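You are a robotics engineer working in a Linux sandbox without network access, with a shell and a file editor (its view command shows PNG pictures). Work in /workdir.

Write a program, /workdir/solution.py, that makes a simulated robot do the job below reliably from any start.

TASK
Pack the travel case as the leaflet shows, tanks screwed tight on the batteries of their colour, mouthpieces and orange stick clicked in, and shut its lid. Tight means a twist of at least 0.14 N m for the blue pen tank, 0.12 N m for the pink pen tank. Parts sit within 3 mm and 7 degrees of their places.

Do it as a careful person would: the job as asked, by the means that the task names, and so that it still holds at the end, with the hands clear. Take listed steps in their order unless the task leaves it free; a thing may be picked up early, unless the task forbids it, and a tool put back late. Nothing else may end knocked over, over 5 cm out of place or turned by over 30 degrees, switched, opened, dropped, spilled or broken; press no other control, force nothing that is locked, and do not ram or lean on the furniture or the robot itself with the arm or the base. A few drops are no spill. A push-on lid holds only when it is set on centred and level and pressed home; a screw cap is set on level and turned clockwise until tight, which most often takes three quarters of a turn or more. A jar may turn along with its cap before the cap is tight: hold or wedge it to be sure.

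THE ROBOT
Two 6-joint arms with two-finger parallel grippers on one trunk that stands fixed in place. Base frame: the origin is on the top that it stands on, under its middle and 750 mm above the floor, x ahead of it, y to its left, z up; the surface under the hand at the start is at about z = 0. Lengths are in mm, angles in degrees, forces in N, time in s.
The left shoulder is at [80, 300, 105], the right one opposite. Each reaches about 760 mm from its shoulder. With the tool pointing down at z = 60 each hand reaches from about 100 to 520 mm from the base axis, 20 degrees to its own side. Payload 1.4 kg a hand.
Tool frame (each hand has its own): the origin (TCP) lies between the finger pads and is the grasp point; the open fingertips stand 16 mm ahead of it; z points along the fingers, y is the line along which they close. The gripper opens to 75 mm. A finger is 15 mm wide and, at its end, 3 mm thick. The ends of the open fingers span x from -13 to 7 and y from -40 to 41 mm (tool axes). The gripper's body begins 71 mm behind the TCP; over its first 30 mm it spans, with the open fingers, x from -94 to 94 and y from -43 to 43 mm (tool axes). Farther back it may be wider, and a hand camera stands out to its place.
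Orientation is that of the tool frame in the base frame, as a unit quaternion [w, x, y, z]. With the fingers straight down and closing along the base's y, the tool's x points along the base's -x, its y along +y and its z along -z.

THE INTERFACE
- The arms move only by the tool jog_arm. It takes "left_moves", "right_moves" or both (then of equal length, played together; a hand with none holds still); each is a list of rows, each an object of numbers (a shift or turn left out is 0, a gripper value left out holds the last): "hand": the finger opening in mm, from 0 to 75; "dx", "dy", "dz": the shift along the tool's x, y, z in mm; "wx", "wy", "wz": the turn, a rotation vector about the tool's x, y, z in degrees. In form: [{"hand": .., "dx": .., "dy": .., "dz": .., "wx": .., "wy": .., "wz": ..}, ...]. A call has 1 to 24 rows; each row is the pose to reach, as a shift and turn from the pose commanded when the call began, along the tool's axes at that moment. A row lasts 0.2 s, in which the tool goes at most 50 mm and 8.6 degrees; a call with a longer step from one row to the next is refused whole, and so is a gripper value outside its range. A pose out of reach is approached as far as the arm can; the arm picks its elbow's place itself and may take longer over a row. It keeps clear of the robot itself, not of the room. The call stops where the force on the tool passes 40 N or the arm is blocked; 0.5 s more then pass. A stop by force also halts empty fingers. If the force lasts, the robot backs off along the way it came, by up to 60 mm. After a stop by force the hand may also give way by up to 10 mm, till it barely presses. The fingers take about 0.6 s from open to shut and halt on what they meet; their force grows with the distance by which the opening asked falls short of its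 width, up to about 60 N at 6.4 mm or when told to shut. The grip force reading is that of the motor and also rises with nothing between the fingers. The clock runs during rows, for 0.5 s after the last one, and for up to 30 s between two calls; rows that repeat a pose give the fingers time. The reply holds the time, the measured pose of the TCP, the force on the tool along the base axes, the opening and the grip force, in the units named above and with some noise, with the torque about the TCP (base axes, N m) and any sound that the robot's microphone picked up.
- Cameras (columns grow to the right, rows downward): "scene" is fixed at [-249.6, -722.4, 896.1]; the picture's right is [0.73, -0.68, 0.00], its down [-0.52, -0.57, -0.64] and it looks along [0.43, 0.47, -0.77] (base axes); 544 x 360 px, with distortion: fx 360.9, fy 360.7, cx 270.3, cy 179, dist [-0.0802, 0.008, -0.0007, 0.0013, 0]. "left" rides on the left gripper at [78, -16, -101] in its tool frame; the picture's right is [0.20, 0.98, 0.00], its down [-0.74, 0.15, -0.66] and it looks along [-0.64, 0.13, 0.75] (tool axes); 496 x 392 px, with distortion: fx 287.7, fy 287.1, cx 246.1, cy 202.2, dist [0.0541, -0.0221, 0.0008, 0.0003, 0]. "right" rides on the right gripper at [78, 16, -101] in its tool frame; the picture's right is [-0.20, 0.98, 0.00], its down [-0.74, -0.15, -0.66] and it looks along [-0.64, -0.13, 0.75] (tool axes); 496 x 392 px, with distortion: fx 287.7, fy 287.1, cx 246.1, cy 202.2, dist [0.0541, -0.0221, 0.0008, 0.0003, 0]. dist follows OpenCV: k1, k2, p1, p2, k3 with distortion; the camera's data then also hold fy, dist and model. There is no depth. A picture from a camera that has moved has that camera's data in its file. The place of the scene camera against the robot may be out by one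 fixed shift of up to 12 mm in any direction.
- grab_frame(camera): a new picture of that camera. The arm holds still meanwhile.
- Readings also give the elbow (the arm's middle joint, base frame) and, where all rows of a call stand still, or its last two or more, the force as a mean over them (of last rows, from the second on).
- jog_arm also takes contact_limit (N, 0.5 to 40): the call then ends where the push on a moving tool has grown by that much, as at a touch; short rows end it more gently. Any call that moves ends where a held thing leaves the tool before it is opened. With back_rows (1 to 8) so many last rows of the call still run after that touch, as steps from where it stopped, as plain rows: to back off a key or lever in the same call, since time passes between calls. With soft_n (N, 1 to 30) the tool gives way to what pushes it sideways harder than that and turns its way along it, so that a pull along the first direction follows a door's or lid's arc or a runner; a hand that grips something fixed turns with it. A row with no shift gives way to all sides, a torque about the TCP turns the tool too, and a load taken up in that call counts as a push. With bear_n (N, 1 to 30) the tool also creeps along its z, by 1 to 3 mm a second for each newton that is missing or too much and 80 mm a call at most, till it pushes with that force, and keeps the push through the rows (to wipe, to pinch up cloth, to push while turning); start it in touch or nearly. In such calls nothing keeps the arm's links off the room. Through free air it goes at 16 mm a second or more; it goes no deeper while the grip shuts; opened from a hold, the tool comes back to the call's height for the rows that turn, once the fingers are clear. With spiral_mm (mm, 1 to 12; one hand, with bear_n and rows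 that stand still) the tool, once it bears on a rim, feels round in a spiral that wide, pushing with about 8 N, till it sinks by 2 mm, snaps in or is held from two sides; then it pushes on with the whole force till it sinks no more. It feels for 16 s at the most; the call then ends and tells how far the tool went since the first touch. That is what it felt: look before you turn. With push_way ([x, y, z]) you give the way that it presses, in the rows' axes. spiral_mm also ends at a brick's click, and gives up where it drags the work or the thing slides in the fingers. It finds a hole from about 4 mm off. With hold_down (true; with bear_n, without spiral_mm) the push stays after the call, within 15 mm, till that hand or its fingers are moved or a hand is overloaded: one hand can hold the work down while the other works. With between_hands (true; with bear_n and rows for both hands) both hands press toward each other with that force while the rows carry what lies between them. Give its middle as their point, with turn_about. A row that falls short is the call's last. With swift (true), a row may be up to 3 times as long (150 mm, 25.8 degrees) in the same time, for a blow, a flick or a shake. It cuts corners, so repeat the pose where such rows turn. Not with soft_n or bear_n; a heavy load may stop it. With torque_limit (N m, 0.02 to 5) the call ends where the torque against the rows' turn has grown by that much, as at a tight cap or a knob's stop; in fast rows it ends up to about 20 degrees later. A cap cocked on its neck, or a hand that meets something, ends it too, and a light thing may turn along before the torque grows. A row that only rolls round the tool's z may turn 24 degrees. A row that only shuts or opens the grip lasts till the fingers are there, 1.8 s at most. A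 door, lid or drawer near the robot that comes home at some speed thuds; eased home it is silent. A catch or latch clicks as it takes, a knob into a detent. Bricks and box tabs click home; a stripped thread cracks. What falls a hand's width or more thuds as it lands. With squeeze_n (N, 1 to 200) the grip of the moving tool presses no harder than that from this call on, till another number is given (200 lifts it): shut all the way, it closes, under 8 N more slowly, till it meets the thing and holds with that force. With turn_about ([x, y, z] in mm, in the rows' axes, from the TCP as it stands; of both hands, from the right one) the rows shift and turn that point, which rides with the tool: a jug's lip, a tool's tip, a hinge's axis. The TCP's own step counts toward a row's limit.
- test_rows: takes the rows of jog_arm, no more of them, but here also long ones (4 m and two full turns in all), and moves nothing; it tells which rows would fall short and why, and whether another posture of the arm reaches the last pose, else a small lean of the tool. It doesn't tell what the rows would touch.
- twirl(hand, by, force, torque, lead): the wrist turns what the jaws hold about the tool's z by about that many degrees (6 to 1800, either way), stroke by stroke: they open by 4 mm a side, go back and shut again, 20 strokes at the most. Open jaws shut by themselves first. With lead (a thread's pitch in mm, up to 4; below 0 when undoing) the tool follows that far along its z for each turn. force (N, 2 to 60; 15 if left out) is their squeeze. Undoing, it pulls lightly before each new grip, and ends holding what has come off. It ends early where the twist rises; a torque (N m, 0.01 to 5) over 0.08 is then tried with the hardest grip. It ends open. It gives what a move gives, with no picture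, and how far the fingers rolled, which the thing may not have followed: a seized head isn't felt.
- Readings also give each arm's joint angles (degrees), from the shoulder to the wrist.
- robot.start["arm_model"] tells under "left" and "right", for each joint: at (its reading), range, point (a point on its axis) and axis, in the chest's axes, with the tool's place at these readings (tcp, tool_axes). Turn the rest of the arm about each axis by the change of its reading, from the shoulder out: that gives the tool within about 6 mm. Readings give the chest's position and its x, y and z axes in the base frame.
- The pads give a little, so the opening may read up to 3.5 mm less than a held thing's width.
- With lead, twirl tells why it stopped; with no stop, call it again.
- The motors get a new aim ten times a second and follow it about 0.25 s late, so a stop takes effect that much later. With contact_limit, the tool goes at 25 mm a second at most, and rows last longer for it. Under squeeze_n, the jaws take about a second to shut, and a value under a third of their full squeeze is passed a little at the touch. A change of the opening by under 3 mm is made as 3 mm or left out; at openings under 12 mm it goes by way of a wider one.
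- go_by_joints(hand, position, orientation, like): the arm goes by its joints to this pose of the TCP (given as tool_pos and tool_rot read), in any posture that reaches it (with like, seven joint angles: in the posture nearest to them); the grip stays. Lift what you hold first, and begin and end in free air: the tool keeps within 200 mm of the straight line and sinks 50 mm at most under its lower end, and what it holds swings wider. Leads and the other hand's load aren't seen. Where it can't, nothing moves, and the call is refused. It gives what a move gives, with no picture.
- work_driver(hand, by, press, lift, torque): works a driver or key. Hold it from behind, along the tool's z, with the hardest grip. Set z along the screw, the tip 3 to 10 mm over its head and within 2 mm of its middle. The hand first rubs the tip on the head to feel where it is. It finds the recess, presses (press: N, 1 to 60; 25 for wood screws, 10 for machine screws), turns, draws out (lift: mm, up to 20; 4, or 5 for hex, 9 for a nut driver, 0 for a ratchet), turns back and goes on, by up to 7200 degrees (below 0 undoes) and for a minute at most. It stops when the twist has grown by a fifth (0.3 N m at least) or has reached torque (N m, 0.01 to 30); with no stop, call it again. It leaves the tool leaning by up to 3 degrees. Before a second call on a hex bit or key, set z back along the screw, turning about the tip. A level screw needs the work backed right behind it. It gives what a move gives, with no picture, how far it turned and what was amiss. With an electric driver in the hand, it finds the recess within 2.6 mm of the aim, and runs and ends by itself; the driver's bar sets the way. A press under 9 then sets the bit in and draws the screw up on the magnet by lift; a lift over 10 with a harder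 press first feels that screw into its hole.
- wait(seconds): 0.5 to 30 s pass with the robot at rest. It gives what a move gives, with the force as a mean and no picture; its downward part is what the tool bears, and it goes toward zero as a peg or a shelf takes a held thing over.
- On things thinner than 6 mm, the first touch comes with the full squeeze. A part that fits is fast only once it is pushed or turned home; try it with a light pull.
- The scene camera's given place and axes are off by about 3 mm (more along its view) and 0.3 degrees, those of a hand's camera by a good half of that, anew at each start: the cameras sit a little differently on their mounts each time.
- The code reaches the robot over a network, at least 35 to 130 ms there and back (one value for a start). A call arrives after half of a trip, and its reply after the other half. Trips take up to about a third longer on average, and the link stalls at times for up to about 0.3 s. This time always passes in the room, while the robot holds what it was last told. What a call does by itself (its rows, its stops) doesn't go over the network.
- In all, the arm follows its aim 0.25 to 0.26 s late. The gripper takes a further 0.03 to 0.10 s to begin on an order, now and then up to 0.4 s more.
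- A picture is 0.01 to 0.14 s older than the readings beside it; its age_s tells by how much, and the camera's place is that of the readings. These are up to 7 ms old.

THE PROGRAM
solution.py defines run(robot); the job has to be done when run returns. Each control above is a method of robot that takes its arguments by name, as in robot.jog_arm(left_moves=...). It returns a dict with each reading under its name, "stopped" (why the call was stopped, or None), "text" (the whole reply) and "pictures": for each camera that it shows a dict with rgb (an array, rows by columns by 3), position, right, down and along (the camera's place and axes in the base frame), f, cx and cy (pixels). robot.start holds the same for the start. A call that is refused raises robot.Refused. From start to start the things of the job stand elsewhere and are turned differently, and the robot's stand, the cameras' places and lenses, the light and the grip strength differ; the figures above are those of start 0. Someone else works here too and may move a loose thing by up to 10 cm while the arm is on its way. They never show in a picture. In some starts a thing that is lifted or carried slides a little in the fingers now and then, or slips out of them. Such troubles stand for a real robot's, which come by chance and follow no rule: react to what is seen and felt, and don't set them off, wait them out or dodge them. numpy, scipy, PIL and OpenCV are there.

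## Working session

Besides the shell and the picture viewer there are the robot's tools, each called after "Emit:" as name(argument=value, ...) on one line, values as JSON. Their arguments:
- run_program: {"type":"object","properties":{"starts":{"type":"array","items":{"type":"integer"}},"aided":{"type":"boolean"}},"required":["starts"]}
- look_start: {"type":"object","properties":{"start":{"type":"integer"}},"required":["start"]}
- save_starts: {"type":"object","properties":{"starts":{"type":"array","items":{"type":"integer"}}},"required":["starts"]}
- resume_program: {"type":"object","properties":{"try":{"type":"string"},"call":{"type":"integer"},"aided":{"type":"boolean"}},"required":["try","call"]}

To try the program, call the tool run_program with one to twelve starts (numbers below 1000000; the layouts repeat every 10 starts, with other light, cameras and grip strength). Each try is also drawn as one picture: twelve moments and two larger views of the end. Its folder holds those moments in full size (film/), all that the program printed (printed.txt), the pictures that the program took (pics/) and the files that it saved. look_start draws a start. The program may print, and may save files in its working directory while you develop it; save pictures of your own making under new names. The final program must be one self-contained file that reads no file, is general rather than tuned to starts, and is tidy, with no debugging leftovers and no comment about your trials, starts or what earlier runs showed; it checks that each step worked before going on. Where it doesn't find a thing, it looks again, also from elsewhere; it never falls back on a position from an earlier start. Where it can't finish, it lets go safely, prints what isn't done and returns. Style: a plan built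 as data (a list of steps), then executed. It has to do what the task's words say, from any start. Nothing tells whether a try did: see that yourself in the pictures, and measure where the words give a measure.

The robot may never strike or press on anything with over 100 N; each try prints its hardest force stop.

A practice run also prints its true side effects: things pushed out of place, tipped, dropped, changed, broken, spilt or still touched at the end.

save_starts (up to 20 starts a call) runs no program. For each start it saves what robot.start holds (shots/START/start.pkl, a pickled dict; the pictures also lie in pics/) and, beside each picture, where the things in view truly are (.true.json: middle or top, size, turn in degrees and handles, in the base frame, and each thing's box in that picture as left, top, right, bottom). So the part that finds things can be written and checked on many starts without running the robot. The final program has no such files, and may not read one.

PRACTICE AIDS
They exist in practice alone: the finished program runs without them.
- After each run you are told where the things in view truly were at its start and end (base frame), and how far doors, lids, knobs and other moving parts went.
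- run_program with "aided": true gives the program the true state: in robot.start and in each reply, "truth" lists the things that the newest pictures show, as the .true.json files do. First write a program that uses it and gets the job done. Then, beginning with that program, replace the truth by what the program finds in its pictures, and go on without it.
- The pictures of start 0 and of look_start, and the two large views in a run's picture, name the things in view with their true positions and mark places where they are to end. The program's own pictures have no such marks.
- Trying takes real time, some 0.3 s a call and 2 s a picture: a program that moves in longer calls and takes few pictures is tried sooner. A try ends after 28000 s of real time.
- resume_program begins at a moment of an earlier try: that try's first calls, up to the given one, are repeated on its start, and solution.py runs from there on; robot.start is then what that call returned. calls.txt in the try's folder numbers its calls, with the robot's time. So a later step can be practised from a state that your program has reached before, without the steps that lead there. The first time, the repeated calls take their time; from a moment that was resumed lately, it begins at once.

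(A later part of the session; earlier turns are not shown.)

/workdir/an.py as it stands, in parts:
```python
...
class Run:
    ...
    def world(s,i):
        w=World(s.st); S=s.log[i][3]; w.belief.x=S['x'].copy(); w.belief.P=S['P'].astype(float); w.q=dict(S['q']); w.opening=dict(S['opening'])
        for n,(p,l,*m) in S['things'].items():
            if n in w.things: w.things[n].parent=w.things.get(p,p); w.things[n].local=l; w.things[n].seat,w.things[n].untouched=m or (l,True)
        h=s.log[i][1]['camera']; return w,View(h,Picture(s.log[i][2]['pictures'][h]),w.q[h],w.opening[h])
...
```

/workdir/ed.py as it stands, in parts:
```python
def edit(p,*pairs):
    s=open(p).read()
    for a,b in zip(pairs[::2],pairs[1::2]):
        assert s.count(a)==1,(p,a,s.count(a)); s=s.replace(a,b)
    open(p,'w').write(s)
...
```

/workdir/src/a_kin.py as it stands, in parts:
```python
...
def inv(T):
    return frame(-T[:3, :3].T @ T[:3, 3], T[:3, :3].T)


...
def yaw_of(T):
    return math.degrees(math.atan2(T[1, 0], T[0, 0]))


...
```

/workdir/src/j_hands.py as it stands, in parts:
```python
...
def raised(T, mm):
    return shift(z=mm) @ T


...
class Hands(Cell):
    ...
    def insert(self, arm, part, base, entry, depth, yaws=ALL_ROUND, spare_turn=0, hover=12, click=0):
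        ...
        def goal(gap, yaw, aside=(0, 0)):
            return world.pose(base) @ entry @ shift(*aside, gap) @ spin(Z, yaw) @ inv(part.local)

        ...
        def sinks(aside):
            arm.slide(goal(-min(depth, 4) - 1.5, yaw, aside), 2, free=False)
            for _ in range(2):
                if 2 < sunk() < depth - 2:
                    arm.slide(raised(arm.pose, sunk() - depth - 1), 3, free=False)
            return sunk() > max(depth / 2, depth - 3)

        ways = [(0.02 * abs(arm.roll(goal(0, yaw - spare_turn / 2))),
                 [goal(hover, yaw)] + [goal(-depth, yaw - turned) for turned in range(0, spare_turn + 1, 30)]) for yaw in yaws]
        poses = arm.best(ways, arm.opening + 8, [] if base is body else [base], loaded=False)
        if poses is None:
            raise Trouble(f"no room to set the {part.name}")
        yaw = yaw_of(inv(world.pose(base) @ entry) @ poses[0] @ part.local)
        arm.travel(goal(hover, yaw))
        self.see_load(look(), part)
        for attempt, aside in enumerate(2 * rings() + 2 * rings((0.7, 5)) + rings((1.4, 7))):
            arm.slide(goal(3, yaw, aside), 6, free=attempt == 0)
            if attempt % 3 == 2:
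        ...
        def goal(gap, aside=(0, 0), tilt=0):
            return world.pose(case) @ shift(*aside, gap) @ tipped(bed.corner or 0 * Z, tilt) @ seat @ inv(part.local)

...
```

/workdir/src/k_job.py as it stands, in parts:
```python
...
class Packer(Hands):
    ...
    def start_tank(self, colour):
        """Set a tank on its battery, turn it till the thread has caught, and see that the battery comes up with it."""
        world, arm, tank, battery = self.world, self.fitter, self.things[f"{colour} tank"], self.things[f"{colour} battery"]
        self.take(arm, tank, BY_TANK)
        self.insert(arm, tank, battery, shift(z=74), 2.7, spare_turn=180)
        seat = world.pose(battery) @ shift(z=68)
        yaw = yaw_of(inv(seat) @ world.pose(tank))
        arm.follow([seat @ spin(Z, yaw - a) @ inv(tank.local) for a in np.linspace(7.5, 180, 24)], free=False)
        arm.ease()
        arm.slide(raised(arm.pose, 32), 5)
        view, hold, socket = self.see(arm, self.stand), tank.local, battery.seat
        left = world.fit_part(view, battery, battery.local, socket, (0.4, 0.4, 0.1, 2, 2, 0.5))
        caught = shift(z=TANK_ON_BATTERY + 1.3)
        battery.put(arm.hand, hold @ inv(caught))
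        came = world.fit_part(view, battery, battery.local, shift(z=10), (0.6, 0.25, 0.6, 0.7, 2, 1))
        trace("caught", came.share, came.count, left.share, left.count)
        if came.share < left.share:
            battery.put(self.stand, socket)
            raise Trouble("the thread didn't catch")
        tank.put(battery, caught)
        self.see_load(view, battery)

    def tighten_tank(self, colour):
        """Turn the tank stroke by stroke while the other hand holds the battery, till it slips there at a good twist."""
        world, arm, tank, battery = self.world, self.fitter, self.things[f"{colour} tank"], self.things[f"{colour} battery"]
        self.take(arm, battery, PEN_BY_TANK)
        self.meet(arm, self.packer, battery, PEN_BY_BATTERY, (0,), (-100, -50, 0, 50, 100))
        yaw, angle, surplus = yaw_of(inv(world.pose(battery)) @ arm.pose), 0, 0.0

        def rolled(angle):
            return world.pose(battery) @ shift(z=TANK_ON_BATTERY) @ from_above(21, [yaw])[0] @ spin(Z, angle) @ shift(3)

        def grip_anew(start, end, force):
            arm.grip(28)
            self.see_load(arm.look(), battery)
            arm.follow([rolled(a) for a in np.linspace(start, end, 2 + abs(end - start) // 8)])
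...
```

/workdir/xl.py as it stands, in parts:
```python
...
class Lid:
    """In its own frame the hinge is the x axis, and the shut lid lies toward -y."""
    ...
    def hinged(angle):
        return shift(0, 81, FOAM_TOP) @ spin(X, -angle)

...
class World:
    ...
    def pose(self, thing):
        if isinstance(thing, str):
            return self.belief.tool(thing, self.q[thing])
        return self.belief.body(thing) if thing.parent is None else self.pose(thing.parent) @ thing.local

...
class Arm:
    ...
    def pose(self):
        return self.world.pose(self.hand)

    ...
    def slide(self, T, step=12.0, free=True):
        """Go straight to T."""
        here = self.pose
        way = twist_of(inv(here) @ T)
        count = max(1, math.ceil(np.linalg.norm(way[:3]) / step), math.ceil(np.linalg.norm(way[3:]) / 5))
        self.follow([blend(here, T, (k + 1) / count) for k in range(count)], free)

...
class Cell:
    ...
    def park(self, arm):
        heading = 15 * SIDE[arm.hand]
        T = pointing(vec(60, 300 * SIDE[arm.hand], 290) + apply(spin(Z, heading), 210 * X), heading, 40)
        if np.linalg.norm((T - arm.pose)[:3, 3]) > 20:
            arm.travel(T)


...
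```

```bash
cd /workdir && sed -n 296,350p src/j_hands.py; cat src/h_arm.py
```

```text
        for x, y, z, pitch, roll in itertools.product((260, 300, 340), (-40, 0, 40), (250, 290, 330), (45, 60), rolls):
            T = pointing((x, s * y, z), -50 * s, pitch, roll) @ shift(z=-60)
            joints = {endwise: [endwise.joints(T @ spin(Z, more)) for more in spare]}
            if min(map(joint_room, joints[endwise])) < 5:
                continue
            pair = max(pairs, key=lambda pair: joint_room(inverse(sidewise.hand, T @ inv(pair[endwise]) @ pair[sidewise])))
            at = T @ inv(pair[endwise])
            joints[sidewise] = [sidewise.joints(at @ pair[sidewise])]
            joints[taker].append(taker.joints(at @ pair[taker] @ shift(z=-45)))
            room = min(map(joint_room, joints[giver] + joints[taker]))
            if room > 5:
                gap = min(clear[arm](np.array(joints[arm])).min() for arm in joints)
                held = world.balls(giver.hand, np.array(joints[giver]), 26, loaded=False)
                between = min(apart(*world.balls(taker.hand, q, 50), *held).min() for q in joints[taker])
                ranked.append((min(room, 15) + min(gap, 40) + 2 * min(between, 25), gap, between, at @ own, pair[taker]))
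        _, gap, between, T, hold = max(ranked, key=lambda entry: entry[0], default=(0, 0, 0, None, None))
        trace("meet", gap, between, len(ranked))
        if gap < 20 or between < 6:
            raise Trouble("no room for the hands to meet")
        return T, hold

    def meet(self, giver, taker, part, grip, rolls, spare=(0,)):
        """Hold a part out and close the other hand on it."""
        world = self.world
        self.park(taker)
        T, hold = self.meeting(giver, taker, part, grip.poses, rolls, spare)
        giver.travel(T)
        self.see_load(giver.look(), part)
        taker.travel(world.pose(part) @ hold @ shift(z=-45), 50)
        for back in (45, 25, 0):
            taker.settle(world.pose(part) @ hold @ shift(z=-back), across=2, along=2)
            fit = world.fit_offered(taker.look(), part)
            trace("offered", fit.share, fit.count, fit.miss)
            if fit.share < 0.4:
                raise Trouble(f"the {part.name} isn't seen in the {giver.hand} hand")
            fit.take()
        taker.settle(world.pose(part) @ hold, across=0.7, along=0.7)
        self.close_on(taker, part, grip.width, grip.force)
        self.attach(part, taker)

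    def hand_over(self, giver, taker, part, grip):
        self.meet(giver, taker, part, grip, range(-90, 91, 15 if isinstance(part.shape, Block) else 60))
        self.withdraw(giver)
        self.see_load(taker.look(), part)

    def withdraw(self, arm):
        """Open a hand, draw it back along its fingers and take it out of the way."""
        arm.grip(min(arm.opening + 20, 75))
        arm.slide(arm.pose @ shift(z=-50))
        self.park(arm)

    # ------------------------------------------------------------ after trouble

    def get_clear(self):
        """Note what has fallen, and bring both hands out from among the things, an empty one first."""


# ---------------------------------------------------------------- moving an arm

class Trouble(Exception):
    """A step didn't go as it should."""


DEAD_BAND = vec(0.21, 0.32, 0.29, 0.33, 0.29, 0.25)


def lead(step):
    """By how much the joints have to be told more than a step, to overcome their friction."""
    more = 0 * step
    for _ in range(8):
        more = DEAD_BAND * np.tanh((step + more) / 0.5)
    return more


class Arm:
    """One arm. Poses given to it are true poses of its tool in the base frame.

    The robot takes rows from its commanded pose, which it doesn't tell; aim is the estimate of that pose.
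    """

    def __init__(self, robot, world, hand):
        self.robot, self.world, self.hand = robot, world, hand
        self.forget_aim()

    @property
    def pose(self):
        return self.world.pose(self.hand)

    @property
    def q(self):
        return self.world.q[self.hand]

    @property
    def opening(self):
        return self.world.opening[self.hand]

    @property
    def load(self):
        return next((thing for thing in self.world.things.values() if thing.parent == self.hand), None)

    def joints(self, T):
        return self.world.belief.joints(self.hand, T)

    def reachable(self, T):
        q = self.joints(T)
        if joint_room(q) < 0:
            raise Trouble(f"the {self.hand} hand can't reach {np.round(T[:3, 3])}")
        return q

    def forget_aim(self):
        self.aim, self.aim_doubt = self.world.read[self.hand], 6.0

    def learn_aim(self, expected, travelled):
        """After a free move, put part of what the arm missed its mark by down to the estimate of the aim."""
        doubt = self.aim_doubt + 0.05 + (travelled / 200) ** 2 * (1 + self.aim_doubt)
        gain = doubt / (doubt + 1)
        self.aim = self.aim @ twist(gain * twist_of(inv(forward(self.hand, expected)) @ self.world.read[self.hand]))
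        self.aim_doubt = gain

    def play(self, aims, opening=None, **options):
        """Send commanded poses as rows."""
        for k in range(0, len(aims), 24):
            rows = [dict(zip(("dx", "dy", "dz", "wx", "wy", "wz"), twist_of(inv(self.aim) @ T).round(4).tolist()))
                    for T in aims[k:k + 24]]
            if opening is not None:
                rows = [dict(row, hand=float(opening)) for row in rows]
            reply = self.robot.jog_arm(**{f"{self.hand}_moves": rows}, **options)
            self.world.note(reply)
            self.aim = aims[k:k + 24][-1]
            if reply["stopped"]:
                self.forget_aim()
                raise Trouble(f"the {self.hand} arm {reply['stopped']}")
            if any("reach" in key for key in reply):
                self.forget_aim()
                break

    def follow(self, poses, free=True):
        """Go through poses, one a row; free says that nothing is expected to hold the arm back."""
        start, path = self.pose[:3, 3], np.array([self.reachable(T) for T in poses])
        aims = list(forward(self.hand, path + lead(path - np.vstack([[self.q] * 4, path])[:len(path)])))
        gap = twist_of(inv(self.aim) @ aims[0])
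        more = int(max(np.linalg.norm(gap[:3]) / 45, np.linalg.norm(gap[3:]) / 8))
        self.play([blend(self.aim, aims[0], (k + 1) / (more + 1)) for k in range(more)] + aims)
        if free:
            self.learn_aim(path[-1], np.linalg.norm(self.pose[:3, 3] - start))

    def slide(self, T, step=12.0, free=True):
        """Go straight to T."""
        here = self.pose
        way = twist_of(inv(here) @ T)
        count = max(1, math.ceil(np.linalg.norm(way[:3]) / step), math.ceil(np.linalg.norm(way[3:]) / 5))
        self.follow([blend(here, T, (k + 1) / count) for k in range(count)], free)

    def travel(self, T, opening=None):
        """Go to T by a way that is clear of everything."""
        self.travel_joints(self.reachable(T), opening)

    def travel_joints(self, goal, opening=None, margin=18.0):
        clearance = self.world.clearance(self.hand, max(self.opening, opening or 0))
        path = route(self.q, goal, clearance, margin) if clearance(goal)[0] > -6 else None
        if path is None:
            trace("no way", self.q, goal, clearance(np.linspace(self.q, goal, 12)))
            raise Trouble(f"no free way for the {self.hand} hand")
        aims, start = [], self.pose[:3, 3]
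        corners = [inverse(self.hand, self.aim)] + path[1:-1] + [goal + lead(goal - path[-2])]
        for a, b in zip(corners, corners[1:]):
            way = forward(self.hand, np.linspace(a, b, 41))
            steps = np.array([twist_of(inv(A) @ B) for A, B in zip(way, way[1:])])
            rows = 40 * max(np.linalg.norm(steps[:, :3], axis=1).max() / 38, np.linalg.norm(steps[:, 3:], axis=1).max() / 7.5)
            share = np.r_[0.4, np.ones(math.ceil(rows)), 0.5, 0.2].cumsum()
            aims += list(forward(self.hand, a + np.outer(share / share[-1], b - a)))
        self.play(aims, opening)
        if np.linalg.norm((self.world.read[self.hand] - aims[-1])[:3, 3]) > 15:
            self.forget_aim()
            raise Trouble(f"the {self.hand} hand was held up on its way")
        self.learn_aim(goal, np.linalg.norm(self.pose[:3, 3] - start))

    def settle(self, T, tip=(0, 0, 0), across=0.5, along=1.0, tries=7):
        """Go on till a point of the tool is where it is at T, within so much across the tool and along it."""
        for _ in range(tries):
            miss = apply(T, tip) - apply(self.pose, tip)
            lean = np.linalg.norm(twist_of(inv(self.pose) @ T)[3:])
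            if np.linalg.norm(miss @ T[:3, :2]) < across and abs(miss @ T[:3, 2]) < along and lean < 1.0:
                break
            self.slide(T if lean > 0.6 else frame(miss) @ self.pose, 6)

    def bear(self, T, more):
        """Bear down harder by so many mm of command, and steer the tool back over T and to its attitude."""
        miss = (T - self.pose)[:3, 3] * vec(0.7, 0.7, 0) - more * Z
        lean = turn(0.7 * turn_of(T[:3, :3] @ self.pose[:3, :3].T))
        self.play([frame(self.aim[:3, 3] + miss, lean @ self.aim[:3, :3])])

    def ease(self):
        """Stop pushing on whatever the tool bears on."""
        for _ in range(2):
            self.slide(self.pose, free=False)

    def grip(self, opening, force=200.0):
        """Set the fingers; gives the opening that they come to."""
        self.play([self.aim], opening, squeeze_n=force)
        for _ in range(4):
            before = self.opening
            self.play([self.aim])
            if abs(self.opening - before) < 0.3:
                break
        return self.opening

    def look(self):
        pic = Picture(self.robot.grab_frame(camera=self.hand)["pictures"][self.hand])
        return View(self.hand, pic, self.q, self.opening)

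    def best(self, ways, opening, without=(), loaded=True, least=1.5, partner=False, checked=None):
        """Of (cost, poses) pairs, the poses that are all in reach and clear, with the most room for the least cost."""
        clearance, ranked = self.world.clearance(self.hand, opening, without, loaded, partner), []
        for cost, poses in ways:
            joints = [self.joints(T) for T in poses]
            room = min(joint_room(q) for q in joints)
            if room > 2:
                gaps = clearance(np.array(joints[:checked]))
                if gaps.min() > least:
                    ranked.append((np.minimum(gaps, 20).mean() + min(gaps.min(), 8) + 0.5 * min(room, 15) - cost, poses))
        return max(ranked, key=lambda entry: entry[0])[1] if ranked else None

    def roll(self, T):
        """About how far the wrist is rolled with the tool pointing down at T."""
        return wrap(yaw_of(T) - self.heading(T[:3, 3]) - 180)

    def heading(self, p):
        return math.degrees(math.atan2(p[1] - 300 * SIDE[self.hand], p[0] - 60))

    def distance(self, p):
        return math.hypot(p[0] - 60, p[1] - 300 * SIDE[self.hand])
```

```bash
cd /workdir && cat src/i_find.py src/x_bot.py exp/e13.py; cat dry.sh mk.sh tr.sh stats.py ed.py
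```

```text
# ---------------------------------------------------------------- finding the case and the holders

class Cell:
    """The robot and what it knows of its table."""

    def __init__(self, robot):
        self.robot, self.world = robot, World(robot.start)
        self.things = self.world.things
        self.arms = {hand: Arm(robot, self.world, hand) for hand in SIDE}

    def nearest(self, p):
        return min(self.arms.values(), key=lambda arm: arm.distance(p))

    def lift_blind(self, arm):
        """Rise and draw in from where the hand stands, over whatever may be on the table."""
        here = arm.pose[:3, 3]
        heading = arm.heading(here)
        inward = min(0.0, 300 - arm.distance(here)) * vec(math.cos(math.radians(heading)), math.sin(math.radians(heading)), 0)
        for share, z, pitch in ((0, 175, 10), (0.5, 240, 25), (1, 320, 45)):
            T = pointing((here + share * inward) * vec(1, 1, 0) + max(z, here[2]) * Z, heading, pitch)
            if joint_room(arm.joints(T)) > 0:
                arm.slide(T, 30)

    def swing(self, arm, heading):
        goal = np.r_[-SIDE[arm.hand] * heading, arm.q[1:]]
        way = np.linspace(inverse(arm.hand, arm.aim), goal, 2 + int(abs(goal[0] - arm.q[0]) / 5))
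        arm.play(list(forward(arm.hand, way[1:])))

    def scene_guesses(self, shots, bodies):
        """Likely places of each body, from scene pictures patched together where the arms hide them."""
        data, hidden = shots[-1]
        rgb = np.asarray(data["rgb"], np.float32)
        for older, mask in shots[-2::-1]:
            both = (mask + hidden) == 0
            gain = np.median(rgb[both], 0) / np.median(np.asarray(older["rgb"])[both], 0)
            rgb = np.where((hidden > mask)[..., None], older["rgb"] * gain, rgb)
            hidden = np.minimum(hidden, mask)
        pic = Picture(dict(data, rgb=rgb))
        return {body: search(pic, pic.pose, hidden, self.world.spots(body), (230, 0), (300, 800)) for body in bodies}

    def scene_shot(self):
        data = self.robot.grab_frame(camera="scene")["pictures"]["scene"]
        pic = Picture(data)
        return data, self.world.robot_mask(pic, pic.pose)

    def overlook(self, arm, T, half, distance, margin, roll=None, seed=0):
        """Take a picture of a level patch (pose T, half sizes) from about that distance, keeping a margin to everything."""
        rng, belief = np.random.default_rng(seed), self.world.belief
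        q = rng.uniform((-50, -55, 60, 20, 50, -105), (50, 60, 160, 84, 130, 105), (30000, 6))
        q[:, 0] -= SIDE[arm.hand] * arm.heading(T[:3, 3])
        q = q[(np.abs(q[:, 1:4].sum(1) - 155) < 40) & (q[:, 0] > -130) & (q[:, 0] < 150)]
        cameras = belief.tool(arm.hand, q) @ belief.mount(arm.hand)
        patch = apply(T, [(a * half[0], b * half[1], 20) for a in (-1, -0.35, 0.35, 1) for b in (-1, -0.35, 0.35, 1)])
        sights = patch - cameras[:, None, :3, 3]
        far = np.linalg.norm(sights, axis=2)
        u, v, w = np.moveaxis(sights @ cameras[:, :3, :3], 2, 0)
        shown = (np.abs(u) < 0.75 * w) & (v > -0.62 * w) & (v < (-0.15 + 0.35 * (np.abs(u) < 0.25 * w)) * w)
        merit = shown.mean(1) - 0.8 * np.abs(np.log(far.mean(1) / distance)) - 0.8 * (sights[..., 2] / far).mean(1)
        if roll is not None:
            merit -= np.abs(q[:, 5] - roll) / 120 + np.abs(q[:, 1:4].sum(1) - 180) / 80 + np.abs(q[:, 4] - 90) / 150
        q = q[np.argsort(-merit)[:400]]
        opening = arm.opening if arm.load else 75
        q = q[self.world.clearance(arm.hand, opening)(q) > margin]
        if not len(q):
            raise Trouble(f"the {arm.hand} camera can't get over {np.round(T[:3, 3])}")
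        arm.travel_joints(q[0], opening if opening == 75 else None, margin)
        return arm.look()

    def sight(self, view, body, span=130):
        """Pin a body down in a picture: where it is believed to be, or else anywhere near; tells whether it worked."""
        world, belief = self.world, self.world.belief
        fit = world.fit_body(view, body)
        if not (fit.share > 0.42 and fit.count > 15 and fit.surprise < 6):
            before = belief.x.copy(), belief.P.copy()
            belief.put(body, belief.of(body), 60, 30)
            camera, spots = world.camera(view), world.spots(body)
            guesses = search(view.pic, camera, world.hand_mask(view), spots, belief.of(body), (span, span))
            fit = world.fit_body(view, body, [guess[1:] for guess in guesses])
            trace("wide", body.name, fit.share, fit.count, fit.surprise)
            if not (fit.share > 0.42 and fit.count > 60 and fit.surprise < 6):
                belief.x, belief.P = before
                return False
        fit.take()
        trace("sight", body.name, fit.share, fit.count, fit.surprise, belief.of(body))
        return True

    def see(self, arm, body):
        """Look at a body that should be in view, and not far from where it was."""
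        view, before = arm.look(), self.world.pose(body)
        if not self.sight(view, body) or np.linalg.norm(twist_of(inv(before) @ self.world.pose(body))) > 12:
            raise Trouble(f"the {body.name} isn't where it was")
        return view

    def inspect(self, arm, body, distance=300, margin=50, roll=None):
        """Look at a body from above; tells whether it was found."""
        view = self.overlook(arm, self.world.pose(body), (90, 65), distance, margin, roll)
        if arm.load is None:
            self.world.fit_fingers(view)
        return self.sight(view, body)

    def survey(self, bodies):
        """Find bodies with the scene camera, then go round them with each hand that can reach them."""
        world, shots = self.world, [self.scene_shot()]
        for arm in self.arms.values():
            self.lift_blind(arm)
        for heading in (50, -5):
            for arm in self.arms.values():
                self.swing(arm, heading * SIDE[arm.hand])
            shots.append(self.scene_shot())
        guesses = self.scene_guesses(shots, bodies)
        for body in bodies:
            trace("guess", body.name, guesses[body][0], guesses[body][1][0])
            world.belief.put(body, guesses[body][0][1:], 12, 3)
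        for body in bodies:
            for _, *place in guesses[body]:
                world.belief.put(body, place, 12, 3)
                first = self.nearest(place)
                if self.inspect(first, body):
                    break
                self.park(first)
            else:
                raise Trouble(f"the {body.name} wasn't found")
            for arm in (first, self.arms[OTHER[first.hand]]):
                if arm is first or (arm.distance(world.pose(body)[:3, 3]) < 480 and self.inspect(arm, body)):
                    self.inspect(arm, body, 220, 35, 60)
                    self.inspect(arm, body, 220, 25, -60)
                self.park(arm)

    def look_again(self):
        """See that each body that still matters is where it was, or else find it anew."""
        missing = []
        for body in filter(self.world.spots, self.world.bodies):
            arm = self.nearest(self.world.pose(body)[:3, 3])
            if not (self.inspect(arm, body) and self.inspect(arm, body, 220, 35, 60)):
                missing.append(body)
            self.park(arm)
        if missing:
            self.survey(missing)

    def park(self, arm):
        heading = 15 * SIDE[arm.hand]
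        T = pointing(vec(60, 300 * SIDE[arm.hand], 290) + apply(spin(Z, heading), 210 * X), heading, 40)
        if np.linalg.norm((T - arm.pose)[:3, 3]) > 20:
            arm.travel(T)

import pickle, time
np.set_printoptions(precision=2,suppress=True,linewidth=170)
def rdpose(r,h):
    q=r[h+'_tool_rot']; return frame(r[h+'_tool_pos'],Rotation.from_quat([q[1],q[2],q[3],q[0]]).as_matrix())
def rdq(r,h): return np.delete(np.array(r[h+'_joint angles']),2)
TRACE=[]; REC=[None]
def _fmt(a):
    if isinstance(a,(float,np.floating)): return '%.2f'%a
    if isinstance(a,(tuple,list,np.ndarray)): return '['+' '.join(_fmt(b) for b in a)+']'
    return str(a)
def trace(*a):
    TRACE.append('%d '%(len(REC[0].log) if REC[0] else 0)+' '.join(_fmt(b) for b in a))
def snapshot(w):
    return dict(x=w.belief.x.copy(),P=w.belief.P.astype(np.float32),q=dict(w.q),opening=dict(w.opening),
                things={n:(getattr(t.parent,'name',t.parent),None if t.local is None else t.local.copy(),t.seat,t.untouched) for n,t in w.things.items()})
class Rec:
    def __init__(s,robot): s.r=robot; s.start=robot.start; s.log=[]; s.world=None; s.Refused=getattr(robot,'Refused',ValueError); REC[0]=s
    def __getattr__(s,name):
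        def f(**k):
            r=getattr(s.r,name)(**k)
            s.log.append([name,k,r,snapshot(s.world) if name=='grab_frame' and s.world else None])
            odd=[(a,v) for a,v in r.items() if not a.startswith(('left_','right_','left j','right j','chest','clock','text','pictures','truth','taken','head pan','stop'+'s so','stopped in')) and v]
            if odd: trace('   !',name,odd)
            return r
        return f
    def save(s):
        pickle.dump(MOVES,open('moves.pkl','wb'))
        pickle.dump((s.start,s.log),open('log.pkl','wb')); open('trace.txt','w').write('\n'.join(TRACE)+'\n')
plain_run=run
def run(robot):
    rec=Rec(robot)
    try: experiment(rec)
    except Exception:
        import traceback; trace(traceback.format_exc()); print(' | '.join(l.strip() for l in TRACE[-1].split('\n') if l.strip().startswith('File')).replace('File "solution.py", ','')[-200:],TRACE[-1].strip().split('\n')[-1])
    finally: rec.save()

def save_state(c,tag):
    w=c.world; S=snapshot(w); S['P']=w.belief.P.copy(); S['aims']={h:(a.aim,a.aim_doubt) for h,a in c.arms.items()}
    pickle.dump(S,open(f'state_{tag}.pkl','wb'))
def load_state(c,path):
    S=pickle.load(open(path,'rb')); w=c.world; w.belief.x,w.belief.P=S['x'],S['P'].astype(float)
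    for n,(p,l,seat,u) in S['things'].items(): t=w.things[n]; t.parent,t.local,t.seat,t.untouched=w.things.get(p,p),l,seat,u
    for h,a in c.arms.items():
        if 'aims' in S: a.aim,a.aim_doubt=S['aims'][h]
    c.survey,survey=(lambda b:None),c.survey; c.look_round(); c.survey=survey

MOVES=[]
def _follow(self,poses,free=True,_f=Arm.follow,**o):
    q0=self.q; goal=self.reachable(poses[-1]); doubt=self.aim_doubt; r=_f(self,poses,free,**o)
    MOVES.append((len(REC[0].log),self.hand,len(poses),free,q0,goal,self.q,doubt)); return r
Arm.follow=_follow

RESUME=None
def experiment(robot):
    init,carry=Packer.__init__,Packer.carry_out; n=[-1]
    def __init__(c,robot):
        init(c,robot); robot.world=c.world
        if RESUME: load_state(c,RESUME[0])
    def carry_out(c,step):
        n[0]+=1
        if RESUME and n[0]<RESUME[1]: return True
        trace('=====',n[0],step.words); save_state(c,n[0]); return carry(c,step)
    Packer.__init__,Packer.carry_out=__init__,carry_out
    try: plain_run(robot)
    finally: Packer.__init__,Packer.carry_out=init,carry
#!/bin/bash
# dry.sh pattern starts... : dry runs in scratch folders
p=$1; shift
for i in "$@"; do (mkdir -p /tmp/f$i; cd /tmp/f$i; ln -sf /workdir/{solution.py,truth.pkl,shots} .; python3 /workdir/fake.py $i; grep "$p" trace.txt) > /tmp/f$i.out 2>&1 & 
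[ $(jobs -r | wc -l) -ge 2 ] && wait -n; done; wait; for i in "$@"; do cat /tmp/f$i.out | cut -c1-250 | tr '\n' ';'; echo; done
#!/bin/bash
# mk.sh [exp file]: build xl.py (for analysis) and solution.py (experiment)
cat src/[a-w]_*.py src/x_bot.py > xl.py
[ -n "$1" ] && cat xl.py $1 > solution.py
true
#!/bin/bash
# tr.sh run [start] : filtered trace
cat runs/$(printf %03d $1)_start${2:-*}/trace.txt | grep -v "head pan\|sight\|guess\|fingers\|^ \|^Trace" | cut -c1-200
import sys,glob,re
for d in sorted(glob.glob(f'runs/{int(sys.argv[1]):03d}_*')):
    n=[];ev=[];step=None
    for l in open(d+'/trace.txt'):
        if '=====' in l: n.append(0); step=l.split('=====')[1].split()[0]
        elif ' ready ' in l or ' stroke ' in l and 0: n[-1]+=1
        elif ' ! ' in l or ' wide ' in l or ' again' in l: ev.append(f'{step}:'+re.sub(r'[\[\]]','',l.strip().replace('   ! ','').replace('jog_arm','').replace('heard ',''))[:70])
    ev=[e for e in ev if 'snap' not in e and 'head pan' not in e]
    print(d[9:],n,'; '.join(ev)[:600])
def edit(p,*pairs):
    s=open(p).read()
    for a,b in zip(pairs[::2],pairs[1::2]):
        assert s.count(a)==1,(p,a,s.count(a)); s=s.replace(a,b)
    open(p,'w').write(s)
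def between(p,a,b,new):
    s=open(p).read(); i=s.index(a); j=s.index(b,i+1) if b else len(s); open(p,'w').write(s[:i]+new+s[j:])
```

```bash
cd /workdir && cat src/g_world.py fake.py
```

```text
# ---------------------------------------------------------------- the world as the program knows it

LINK_BALLS = [(1, [(0, 0, z) for z in range(0, 265, 44)], 42),
              (2, [(0, 0, 0), (-40, 0, 30)] + [(-60, 0, z) for z in range(65, 246, 45)], 38),
              (3, [(-15, 0, 35)], 36), (4, [(0, 0, 0), (-30, 0, 0), (-55, 0, 0), (0, 0, 40), (0, 0, 70)], 33),
              (6, [(x, y, -80) for x in (-70, -44, -18) for y in (-28, 0, 28)], 19)]
POLE = Solid([(x + r * a, r * b, z) for x, z, r in ((0, 0, 50), (0, 60, 45), (-260, 700, 45)) for a in (-1, 1) for b in (-1, 1)])


def hand_balls(hand, opening):
    """Balls (x, y, z, radius) that fill the fingers and the camera, in the tool's frame."""
    balls = [(85, -17 * SIDE[hand], -111, 20)] + [(x, -0.2 * x * SIDE[hand], -112, 12) for x in (5, 30, 55)]
    for z, back, radius in ((14.3, -5.8, 2), (9, -10, 2.3), (2, -16, 3), (-7, -23, 3.8), (-19, -33, 6), (-36, -45, 9.5), (-56, -66, 14)):
        for x in np.linspace(6 - radius, back, 2 + int(-back // 18)):
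            balls += [(x, s * (opening / 2 + radius), z, radius) for s in (-1, 1)]
    return np.array(balls, float)


def filling(shape):
    """Balls that fill a part."""
    if isinstance(shape, Round):
        return np.array([(0, 0, z, max(r0, r1)) for z0, z1, r0, r1, _ in shape.sections
                         for z in np.linspace(z0, z1, 2 + int((z1 - z0) / 9))])
    return np.array([(x, 0, z, y) for hx, y, z0, z1, _, _ in shape.boxes for x in (y - hx, hx - y)
                     for z in np.linspace(z0, z1, 4)])


def apart(a, ra, b, rb):
    """The least distance between two sets of balls, for each row of their centres."""
    return (np.linalg.norm(a[:, :, None] - b[:, None], axis=3) - ra[:, None] - rb).min((1, 2))


class View:
    """A hand camera's picture, and the arm's joints and opening at that time."""

    def __init__(self, hand, pic, q, opening):
        self.hand, self.pic, self.q, self.opening = hand, pic, q, opening


class World:
    def __init__(self, start):
        self.things = catalogue()
        self.bodies = [thing for thing in self.things.values() if thing.parent is None]
        self.belief = Belief(self.bodies)
        self.q, self.read, self.opening, self.force, self.torque, self.sounds = {}, {}, {}, {}, {}, []
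        self.note(start)

    def note(self, reply):
        for hand in SIDE:
            w, x, y, z = reply[f"{hand}_tool_rot"]
            self.read[hand] = frame(reply[f"{hand}_tool_pos"], Rotation.from_quat([x, y, z, w]).as_matrix())
            q = inverse(hand, self.read[hand])
            if hand in self.q and np.abs(q - self.q[hand]).max() > 0.3:
                self.belief.stir(hand, q - self.q[hand])
            self.q[hand], self.opening[hand] = q, reply[f"{hand}_gripper_width"]
            self.force[hand], self.torque[hand] = vec(*reply[f"{hand}_force"]), vec(*reply[f"{hand}_wrist_torque"])
        if reply.get("heard"):
            self.sounds.append(str(reply["heard"]))

    def pose(self, thing):
        if isinstance(thing, str):
            return self.belief.tool(thing, self.q[thing])
        return self.belief.body(thing) if thing.parent is None else self.pose(thing.parent) @ thing.local

    def family(self, thing):
        """A thing or a hand's load, with all that rides on it, as (thing, pose in the first one's frame)."""
        found = [] if isinstance(thing, str) else [(thing, np.eye(4))]
        for child in self.things.values():
            if child.parent == thing:
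                found += [(rider, child.local @ T) for rider, T in self.family(child)]
        return found

    def solids(self, parents, without=()):
        return [solid.at(self.pose(parent) @ T) for parent in parents for thing, T in self.family(parent)
                if thing not in without for solid in thing.shape.solids]

    def balls(self, hand, q, opening, loaded=True):
        """Centres, for each row of joint readings, and radii of balls that fill an arm and its load."""
        L = self.belief.links(hand, np.atleast_2d(q))
        ends = [hand_balls(hand, opening)]
        for thing, T in self.family(hand) if loaded else []:
            ends.append(filling(thing.shape))
            ends[-1][:, :3] = apply(T, ends[-1][:, :3])
        ends = np.vstack(ends)
        centres = [apply(L[k], pts) for k, pts, _ in LINK_BALLS] + [apply(L[6], ends[:, :3])]
        return np.concatenate(centres, 1), np.concatenate([[r] * len(pts) for _, pts, r in LINK_BALLS] + [ends[:, 3]])

    def robot_mask(self, pic, camera):
        """Where the arms stand in the scene camera's picture."""
        mask = np.zeros((pic.height, pic.width), np.float32)
        for hand in SIDE:
            centres, radii = self.balls(hand, self.q[hand], self.opening[hand])
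            for p, r in zip(apply(inv(camera), centres[0]), radii):
                if p[2] > 50:
                    cv2.circle(mask, np.rint(pic.pixels(p)).astype(int).tolist(), int((r + 6) * pic.f[0] / p[2]), 1, -1)
        return mask

    def spots(self, body):
        return [(apply(T, p), colour) for thing, T in self.family(body) for p, colour in thing.shape.spots]

    # ------------------------------------------------------------ seeing

    def camera(self, view, x=None):
        return self.belief.tool(view.hand, view.q, x) @ self.belief.mount(view.hand, x)

    def hand_solids(self, view):
        return [solid.at(inv(self.belief.mount(view.hand))) for solid in finger_solids(view.opening) + [RAIL]]

    def hand_mask(self, view, loaded=True):
        mask = np.zeros((view.pic.height, view.pic.width), np.float32)
        load = [solid.at(inv(self.camera(view))) for solid in self.solids([view.hand]) if loaded]
        for solid in self.hand_solids(view) + load:
            cv2.fillConvexPoly(mask, cv2.convexHull(np.rint(view.pic.pixels(solid.corners)).astype(np.int32)), 1)
        return cv2.dilate(mask, np.ones((13, 13), np.uint8))

    def outline(self, view, members):
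        """A function that gives the edges of a group of things that the camera can see, for a pose of the group."""
        things = [thing for thing, _ in members]
        fingers = self.hand_solids(view)
        mate = OTHER[view.hand]
        others = self.solids(self.bodies + list(SIDE), things) + [solid.at(self.pose(mate)) for solid in finger_solids(self.opening[mate])]
        others = [solid.at(inv(self.camera(view))) for solid in others]
        own = [[solid.at(T) for solid in thing.shape.solids] for thing, T in members]

        def visible(pose):
            eye, found = inv(pose)[:3, 3], []
            for i, (thing, T) in enumerate(members):
                E = moved(T, thing.shape.outline(apply(inv(T), eye)))
                E = E[view.pic.frames(apply(pose, E[:, :3]))]
                found.append(unhidden(E, eye, sum(own[:i] + own[i + 1:], []), 0.8))
            E = unhidden(moved(pose, np.vstack(found)), np.zeros(3), others, 0.8)
            for solid in fingers:
                E = E[~solid.hides(1.6 * E[:, :3], np.zeros(3), 2.0)]
            return moved(inv(pose), E)
        return visible

    def fit_fingers(self, view):
        """Learn where the camera sits on the hand from the outline of the empty fingers."""
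        def model(x):
            return inv(self.belief.mount(view.hand, x))
        start, _, S = self.belief.expect(model, [view.hand])
        E = finger_edges(view.opening, MOUNT[view.hand][:3, 3])
        E = E[view.pic.frames(apply(start, E[:, :3]))]
        fit = fit_pose(view.pic, lambda _: E, start, np.linalg.inv(S), reaches=(12, 9, 6, 4, 3, 2, 2))
        if fit.share > 0.6:
            self.belief.learn(model, [view.hand], fit)
        return fit

    def fit_body(self, view, body, guesses=(), around=0.0):
        """Fit a body, with all that stands on it: from where it is believed to be, around there, and from guesses (x, y, yaw)."""
        def model(x):
            return inv(self.camera(view, x)) @ self.belief.body(body, x)
        prior, _, S = self.belief.expect(model, [view.hand, body])
        visible = self.outline(view, [(thing, T) for thing, T in self.family(body) if thing.untouched])
        starts = [inv(self.camera(view)) @ shift(x, y) @ spin(Z, yaw) for x, y, yaw in guesses]
        around = min(max(around, 3 * math.sqrt(S[0, 0] + S[1, 1])), 35)
        if around > 5 and len(visible(prior)) > 10:
            starts += sweep(view.pic, self.hand_mask(view), visible(prior), prior, around, min(around / 5, 5))
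        fits = [fit_pose(view.pic, visible, prior, np.linalg.inv(S), prior, (5, 4, 3, 2, 2))]
        fits += [fit_pose(view.pic, visible, start, np.linalg.inv(S), prior, (8, 8, 6, 5, 4, 3, 2, 2)) for start in starts]
        fit = max(fits, key=lambda f: f.share * f.count)
        miss = twist_of(inv(prior) @ fit.pose)
        fit.surprise = math.sqrt(miss @ np.linalg.solve(S, miss))
        fit.take = lambda: self.belief.learn(model, [view.hand, body], fit)
        return fit

    def fit_offered(self, view, part):
        """Fit what the other hand holds, and so learn how the two hands stand to each other."""
        def model(x):
            return inv(self.camera(view, x)) @ self.belief.tool(part.parent, self.q[part.parent], x) @ part.local
        floor = np.diag(np.square([0.8, 0.8, 0.8, 0.7, 0.7, 0.7]))
        prior, _, S = self.belief.expect(model, list(SIDE), floor)
        visible = self.outline(view, self.family(part))
        plane = frame(apply(prior, 40 * Z))
        starts = sweep(view.pic, self.hand_mask(view), moved(inv(plane) @ prior, visible(prior)), plane, 22, 2.5)
        fits = [fit_pose(view.pic, visible, start, np.linalg.inv(S), prior, (6, 6, 5, 4, 3, 2, 2))
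                for start in [prior] + [start @ inv(plane) @ prior for start in starts]]
        fit = max(fits, key=lambda f: f.share * f.count)
        fit.miss = twist_of(inv(prior) @ fit.pose)
        fit.take = lambda: self.belief.learn(model, list(SIDE), fit, floor)
        return fit

    def fit_part(self, view, part, local, pivot, play, tries=((0,) * 6,), reaches=(6, 4, 3, 3, 2.5)):
        """Fit a part that sits at local on its parent, with some play (mm, degrees) in the frame pivot, from each try at it."""
        seat = inv(self.camera(view)) @ self.pose(part.parent) @ pivot
        visible = self.outline(view, [(thing, inv(pivot) @ local @ T) for thing, T in self.family(part)])
        fits = [fit_pose(view.pic, visible, seat @ twist(v), loose(*play), seat, reaches) for v in tries]
        for fit in fits:
            fit.miss = twist_of(inv(seat) @ fit.pose)
            fit.local = pivot @ twist(fit.miss) @ inv(pivot) @ local
        return max(fits, key=lambda f: f.share * f.count - np.sum(np.square(f.miss / play)))

    def fit_slid(self, view, part):
        """Fit a held part anywhere in the plane between the fingers."""
        pivot = shift(z=10) @ spin(X, 90)
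        plane = inv(self.camera(view)) @ self.pose(part.parent) @ pivot
        E = self.outline(view, [(thing, inv(pivot) @ part.local @ T) for thing, T in self.family(part)])(plane)
        starts = sweep(view.pic, self.hand_mask(view, False), E, plane, 9, 15, 5) if len(E) > 10 else [plane]
        return self.fit_part(view, part, part.local, pivot, (4, 4, 0.3, 0.7, 1, 8), [twist_of(inv(plane) @ T) for T in starts])

    # ------------------------------------------------------------ keeping clear

    def floor(self, pts):
        """Away from the things of the job the table's load is unknown, so the arms stay the higher the farther out."""
        away = np.full(pts.shape[:-1], np.inf)
        for body in self.bodies:
            local = apply(inv(self.pose(body)), pts)[..., :2]
            away = np.minimum(away, np.linalg.norm(np.maximum(np.abs(local) - body.shape.ground, 0), axis=-1))
        return np.clip(1.8 * (away - 75), 0, 245)

    def clearance(self, hand, opening, without=(), loaded=True, partner=True):
        """A function that gives, for rows of joint readings, the arm's least distance to anything."""
        solids = self.solids(self.bodies, without) + [POLE]
        planes = np.vstack([solid.planes for solid in solids]).astype(np.float32)
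        cuts = np.cumsum([0] + [len(solid.planes) for solid in solids[:-1]])
        other = OTHER[hand]
        mate, mate_radii = self.balls(other, self.q[other], self.opening[other])
        upper, outer = len(LINK_BALLS[0][1]), sum(len(pts) for _, pts, _ in LINK_BALLS[:3])
        foot = apply(shift(60, 300 * SIDE[hand]), [(0, y, z) for y, z in ((-65, -35), (65, -35), (0, 10), (0, 55))])

        def least(q):
            centres, radii = self.balls(hand, q, opening, loaded)
            free, r = centres[:, upper:].astype(np.float32), radii[upper:]
            gaps = np.maximum.reduceat(free @ planes[:, :3].T + planes[:, 3], cuts, axis=2).min(2)
            gaps = (np.minimum(gaps, free[..., 2] - self.floor(free)) - r).min(1)
            trunk = np.concatenate([centres[:, :upper], np.broadcast_to(foot, (len(centres), 4, 3))], 1)
            gaps = np.minimum(gaps, apart(centres[:, outer:], radii[outer:], trunk, np.r_[radii[:upper], [48] * 4]))
            return np.minimum(gaps, apart(centres, radii, mate, mate_radii) - 4) if partner else gaps
        return least


def route(start, goal, clearance, margin):
    """Corner points of a free way between two sets of joint readings, or None."""
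    ends = np.array([start, goal])
    allowed = clearance(ends) - 1.5

    def free(a, b):
        way = np.linspace(a, b, 2 + int(np.abs((b - a) * JOINT_REACH).sum() / 16))
        gone = np.linalg.norm((way[:, None] - ends) * JOINT_REACH, axis=2)
        need = np.minimum(margin, (allowed + 0.12 * gone).min(1))
        return all((clearance(way[k::4]) >= need[k::4]).all() for k in range(min(4, len(way))))

    def length(path):
        return np.linalg.norm(np.diff(path, axis=0) * JOINT_REACH, axis=1).sum()

    def branch(tree, k):
        return [] if k is None else branch(tree, tree[k][1]) + [tree[k][0]]

    if free(start, goal):
        return [start, goal]
    rng, trees, paths = np.random.default_rng(0), [[(start, None)], [(goal, None)]], []
    for attempt in range(1200):
        spread = 6 + min(attempt / 6, 45)
        q = start + (goal - start) * rng.uniform() if attempt % 3 else ends[rng.integers(2)]
        q = np.clip(q + rng.normal(size=6) * spread * vec(0.6, 1, 1, 1, 0.5, 1), JOINT_LOW + 4, JOINT_HIGH - 4)
        if clearance(q)[0] < margin / 2:
            continue
        joined = []
        for tree in trees:
            k = int(np.argmin([length([node, q]) for node, _ in tree]))
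            if free(tree[k][0], q):
                tree.append((q, k))
                joined.append(branch(tree, len(tree) - 1))
        if len(joined) == 2:
            paths.append(joined[0] + joined[1][-2::-1])
        if len(paths) >= 3:
            break
    for path in paths:
        k = 1
        while k < len(path) - 1:
            if free(path[k - 1], path[k + 1]):
                del path[k]
            else:
                k += 1
    return min(paths, key=length, default=None)
# dry run of solution.py: perfect arm; vision is stubbed with the truth
import pickle,sys,time,numpy as np
g={'__name__':'sol'}; exec(compile(open('solution.py').read(),'solution.py','exec'),g); globals().update({k:v for k,v in g.items() if not k.startswith('__')})
TR=pickle.load(open('truth.pkl','rb')); NM={'case':'case','pen parts holder':'stand','refill holder':'tray'}
class Fake:
    Refused=ValueError
    def __init__(s,i):
        s.start=pickle.load(open(f'shots/{i}/start.pkl','rb')); s.T={h:rdpose(s.start,h) for h in SIDE}; s.w={h:75. for h in SIDE}; s.t=0; s.n=0; s.p=0
    def reply(s):
        r={'heard':'snap','stopped':None,'text':'','clock':s.t}; s.n+=1
        for h in SIDE:
            x,y,z,w=Rotation.from_matrix(s.T[h][:3,:3]).as_quat()
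            r.update({h+'_tool_pos':list(s.T[h][:3,3]),h+'_tool_rot':[w,x,y,z],h+'_gripper_width':s.w[h],h+'_force':[0,0,0],h+'_wrist_torque':[0,0,0],h+'_finger_force':0,h+'_joint angles':list(np.insert(inverse(h,s.T[h]),2,0))})
        return r
    def jog_arm(s,**k):
        for h in SIDE:
            rows=k.get(h+'_moves',[]); T0=s.T[h]; assert len(rows)<=24
            for r in rows:
                T=T0@twist([r.get(a,0) for a in('dx','dy','dz','wx','wy','wz')]); d=twist_of(inv(s.T[h])@T)
                assert np.linalg.norm(d[:3])<=50 and (np.linalg.norm(d[3:])<=8.6 or np.linalg.norm(d[3:5])<.01 and abs(d[5])<=24),d
                assert joint_room(inverse(h,T))>-.5,(h,inverse(h,T)); s.T[h]=T; s.t+=.2
                if 'hand' in r: s.w[h]=max(r['hand'],getattr(s,'width',0)) if r['hand']<3 else r['hand']
        s.t+=.5; return s.reply()
    def wait(s,**k): return s.reply()
    twirl=wait
    def go_by_joints(s,hand,position,orientation):
        w,x,y,z=orientation; s.T[hand]=frame(position,Rotation.from_quat([x,y,z,w]).as_matrix()); return s.reply()
    def grab_frame(s,camera): s.p+=1; return {'pictures':s.start['pictures']}
class F:
    share=1;count=200;surprise=0
    def take(s): pass
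LID=[112]
def fit_part(self,view,part,local,*a,**k):
    f=F(); f.local=local
    if part.name=='lid': f.share=float(np.allclose(local,Lid.hinged(LID[0])))
    return f
ll=Packer.lower_lid
def lower(s,a): ll(s,a); LID[0]=0
Packer.lower_lid=lower
co=Hands.close_on
def close_on(s,arm,part,width,force): REC[0].r.width=width-1; co(s,arm,part,width,force)
Hands.close_on=close_on
g['TIGHT']=-1; F.miss=np.zeros(6); World.fit_offered=lambda *a:F(); World.fit_fingers=lambda *a:F(); World.fit_body=lambda *a:F(); World.fit_part=fit_part
for i in map(int,sys.argv[1:]):
    Cell.scene_guesses=lambda self,shots,bodies:{b:[(1,*TR[i%10][NM[b.name]])]*3 for b in bodies}
    f=Fake(i); t=time.time(); del TRACE[:]; LID[0]=112; run(f); print(i,'calls',f.n,'pics',f.p,'robot s %.0f'%f.t,'cpu %.1f'%(time.time()-t))
```

```bash
cd /workdir && python3 - <<'E'
from ed import *
edit('src/k_job.py','yaw_of(inv(world.pose(battery)) @ arm.pose), 0, 0.0','yaw_of(inv(world.pose(battery)) @ arm.pose) + 180, 0, 0.0')
edit('stats.py',"' ready ' in l or ' stroke ' in l and 0","l.rstrip().endswith(' ready')")
E
./mk.sh exp/e13.py && nproc && time ./dry.sh " lid \| again\| meet" 0 7
```

```text
2
The case is packed and shut.;0 calls 574 pics 172 robot s 837 cpu 35.7;76 meet 38.53 22.84 39;165 meet 38.07 23.37 37;288 meet 57.17 41.17 147;344 meet 56.38 41.57 142;450 meet 56.31 29.33 60;733 lid seen 112 1.00 200 [0.00 0.00 0.00 0.00 0.00 0.00];734 lid 22.51 left [-1 30 0 1] 15;745 lid seen 0 1.00 200 [0.00 0.00 0.00 0.00 0.00 0.00];
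The case is packed and shut.;7 calls 603 pics 172 robot s 794 cpu 26.9;76 meet 125.44 21.33 39;157 meet 125.44 21.23 38;291 meet 143.63 38.16 115;351 meet 143.63 37.05 106;476 meet 142.31 16.43 7;763 lid seen 112 1.00 200 [0.00 0.00 0.00 0.00 0.00 0.00];764 lid 8.29 left [1 46 0 -1] 20;774 lid seen 0 1.00 200 [0.00 0.00 0.00 0.00 0.00 0.00];
real	0m36.597s
user	0m57.016s
sys	0m2.023s
```

```bash
cd /workdir && time ./dry.sh " lid  \| again" 1 2 3 4 5 6 8 9
```

```text
The case is packed and shut.;1 calls 589 pics 172 robot s 841 cpu 40.7;
Trouble while trying to start the blue tank on its battery: the right hand can't reach [ 180. -314.  141.].;Trouble while trying to start the blue tank on its battery: the right hand can't reach [ 180. -314.  140.].;Trouble while trying to start the blue tank on its battery: the right hand can't reach [ 180. -314.  140.].;Trouble while trying to start the blue tank on its battery: the right hand can't reach [ 180. -314.  140.].;Not done: start the blue tank on its battery; screw the blue tank tight; stand the blue pen back; start the pink tank on its battery; screw the pink tank tight; stand the pink pen back; click the blue pen's mouthpiece in; click the pink pen's mouthpi;2 calls 163 pics 45 robot s 330 cpu 15.8;72 again the right hand can't reach [ 180. -314.  141.];112 again the right hand can't reach [ 180. -314.  140.];152 again the right hand can't reach [ 180. -314.  140.];192 again the right hand can't reach [ 180. -314.  140.];
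Trouble while trying to shut the lid: no free way for the right hand.;The case is packed and shut.;3 calls 590 pics 174 robot s 873 cpu 50.2;733 again no free way for the right hand;
The case is packed and shut.;4 calls 592 pics 172 robot s 849 cpu 37.3;
Trouble while trying to shut the lid: no free way for the right hand.;The case is packed and shut.;5 calls 603 pics 174 robot s 876 cpu 43.4;746 again no free way for the right hand;
The case is packed and shut.;6 calls 582 pics 172 robot s 847 cpu 35.6;
Trouble while trying to shut the lid: no free way for the right hand.;The case is packed and shut.;8 calls 604 pics 174 robot s 865 cpu 42.3;748 again no free way for the right hand;
The case is packed and shut.;9 calls 595 pics 172 robot s 851 cpu 35.1;
real	2m34.079s
user	4m38.532s
sys	0m8.964s
```

```bash
cd /workdir && python3 - <<'E'
from ed import *
edit('src/k_job.py','''        world = self.world
        self.lid.local = Lid.hinged(75)''','''        world = self.world
        self.park(self.packer)
        self.lid.local = Lid.hinged(75)''',
'arm.slide(raised(arm.pose, 32), 5)','arm.slide(raised(arm.pose, 26), 5)')
edit('src/j_hands.py','''                 [goal(hover, yaw)] + [goal(-depth, yaw - turned) for turned in range(0, spare_turn + 1, 30)]) for yaw in yaws]''',
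'''                 [goal(hover, yaw)] + [goal(-depth, yaw - turned) for turned in range(0, spare_turn + 1, 30)]
                 + [goal(25, yaw - spare_turn)] * (spare_turn > 0)) for yaw in yaws]''')
E
./mk.sh exp/e13.py && time ./dry.sh " lid  \| again" 2 3 7 5
```

```text
Trouble while trying to start the blue tank on its battery: no room to set the blue tank.;Trouble while trying to start the blue tank on its battery: no room to set the blue tank.;Trouble while trying to start the blue tank on its battery: no room to set the blue tank.;Trouble while trying to start the blue tank on its battery: no room to set the blue tank.;Not done: start the blue tank on its battery; screw the blue tank tight; stand the blue pen back; start the pink tank on its battery; screw the pink tank tight; stand the pink pen back; click the blue pen's mouthpiece in; click the pink pen's mouthpi;2 calls 101 pics 37 robot s 241 cpu 13.3;56 again no room to set the blue tank;80 again no room to set the blue tank;102 again no room to set the blue tank;124 again no room to set the blue tank;
The case is packed and shut.;3 calls 577 pics 172 robot s 849 cpu 34.9;
The case is packed and shut.;7 calls 605 pics 172 robot s 797 cpu 25.1;
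The case is packed and shut.;5 calls 591 pics 172 robot s 858 cpu 33.8;
real	1m10.037s
user	1m41.466s
sys	0m4.239s
```

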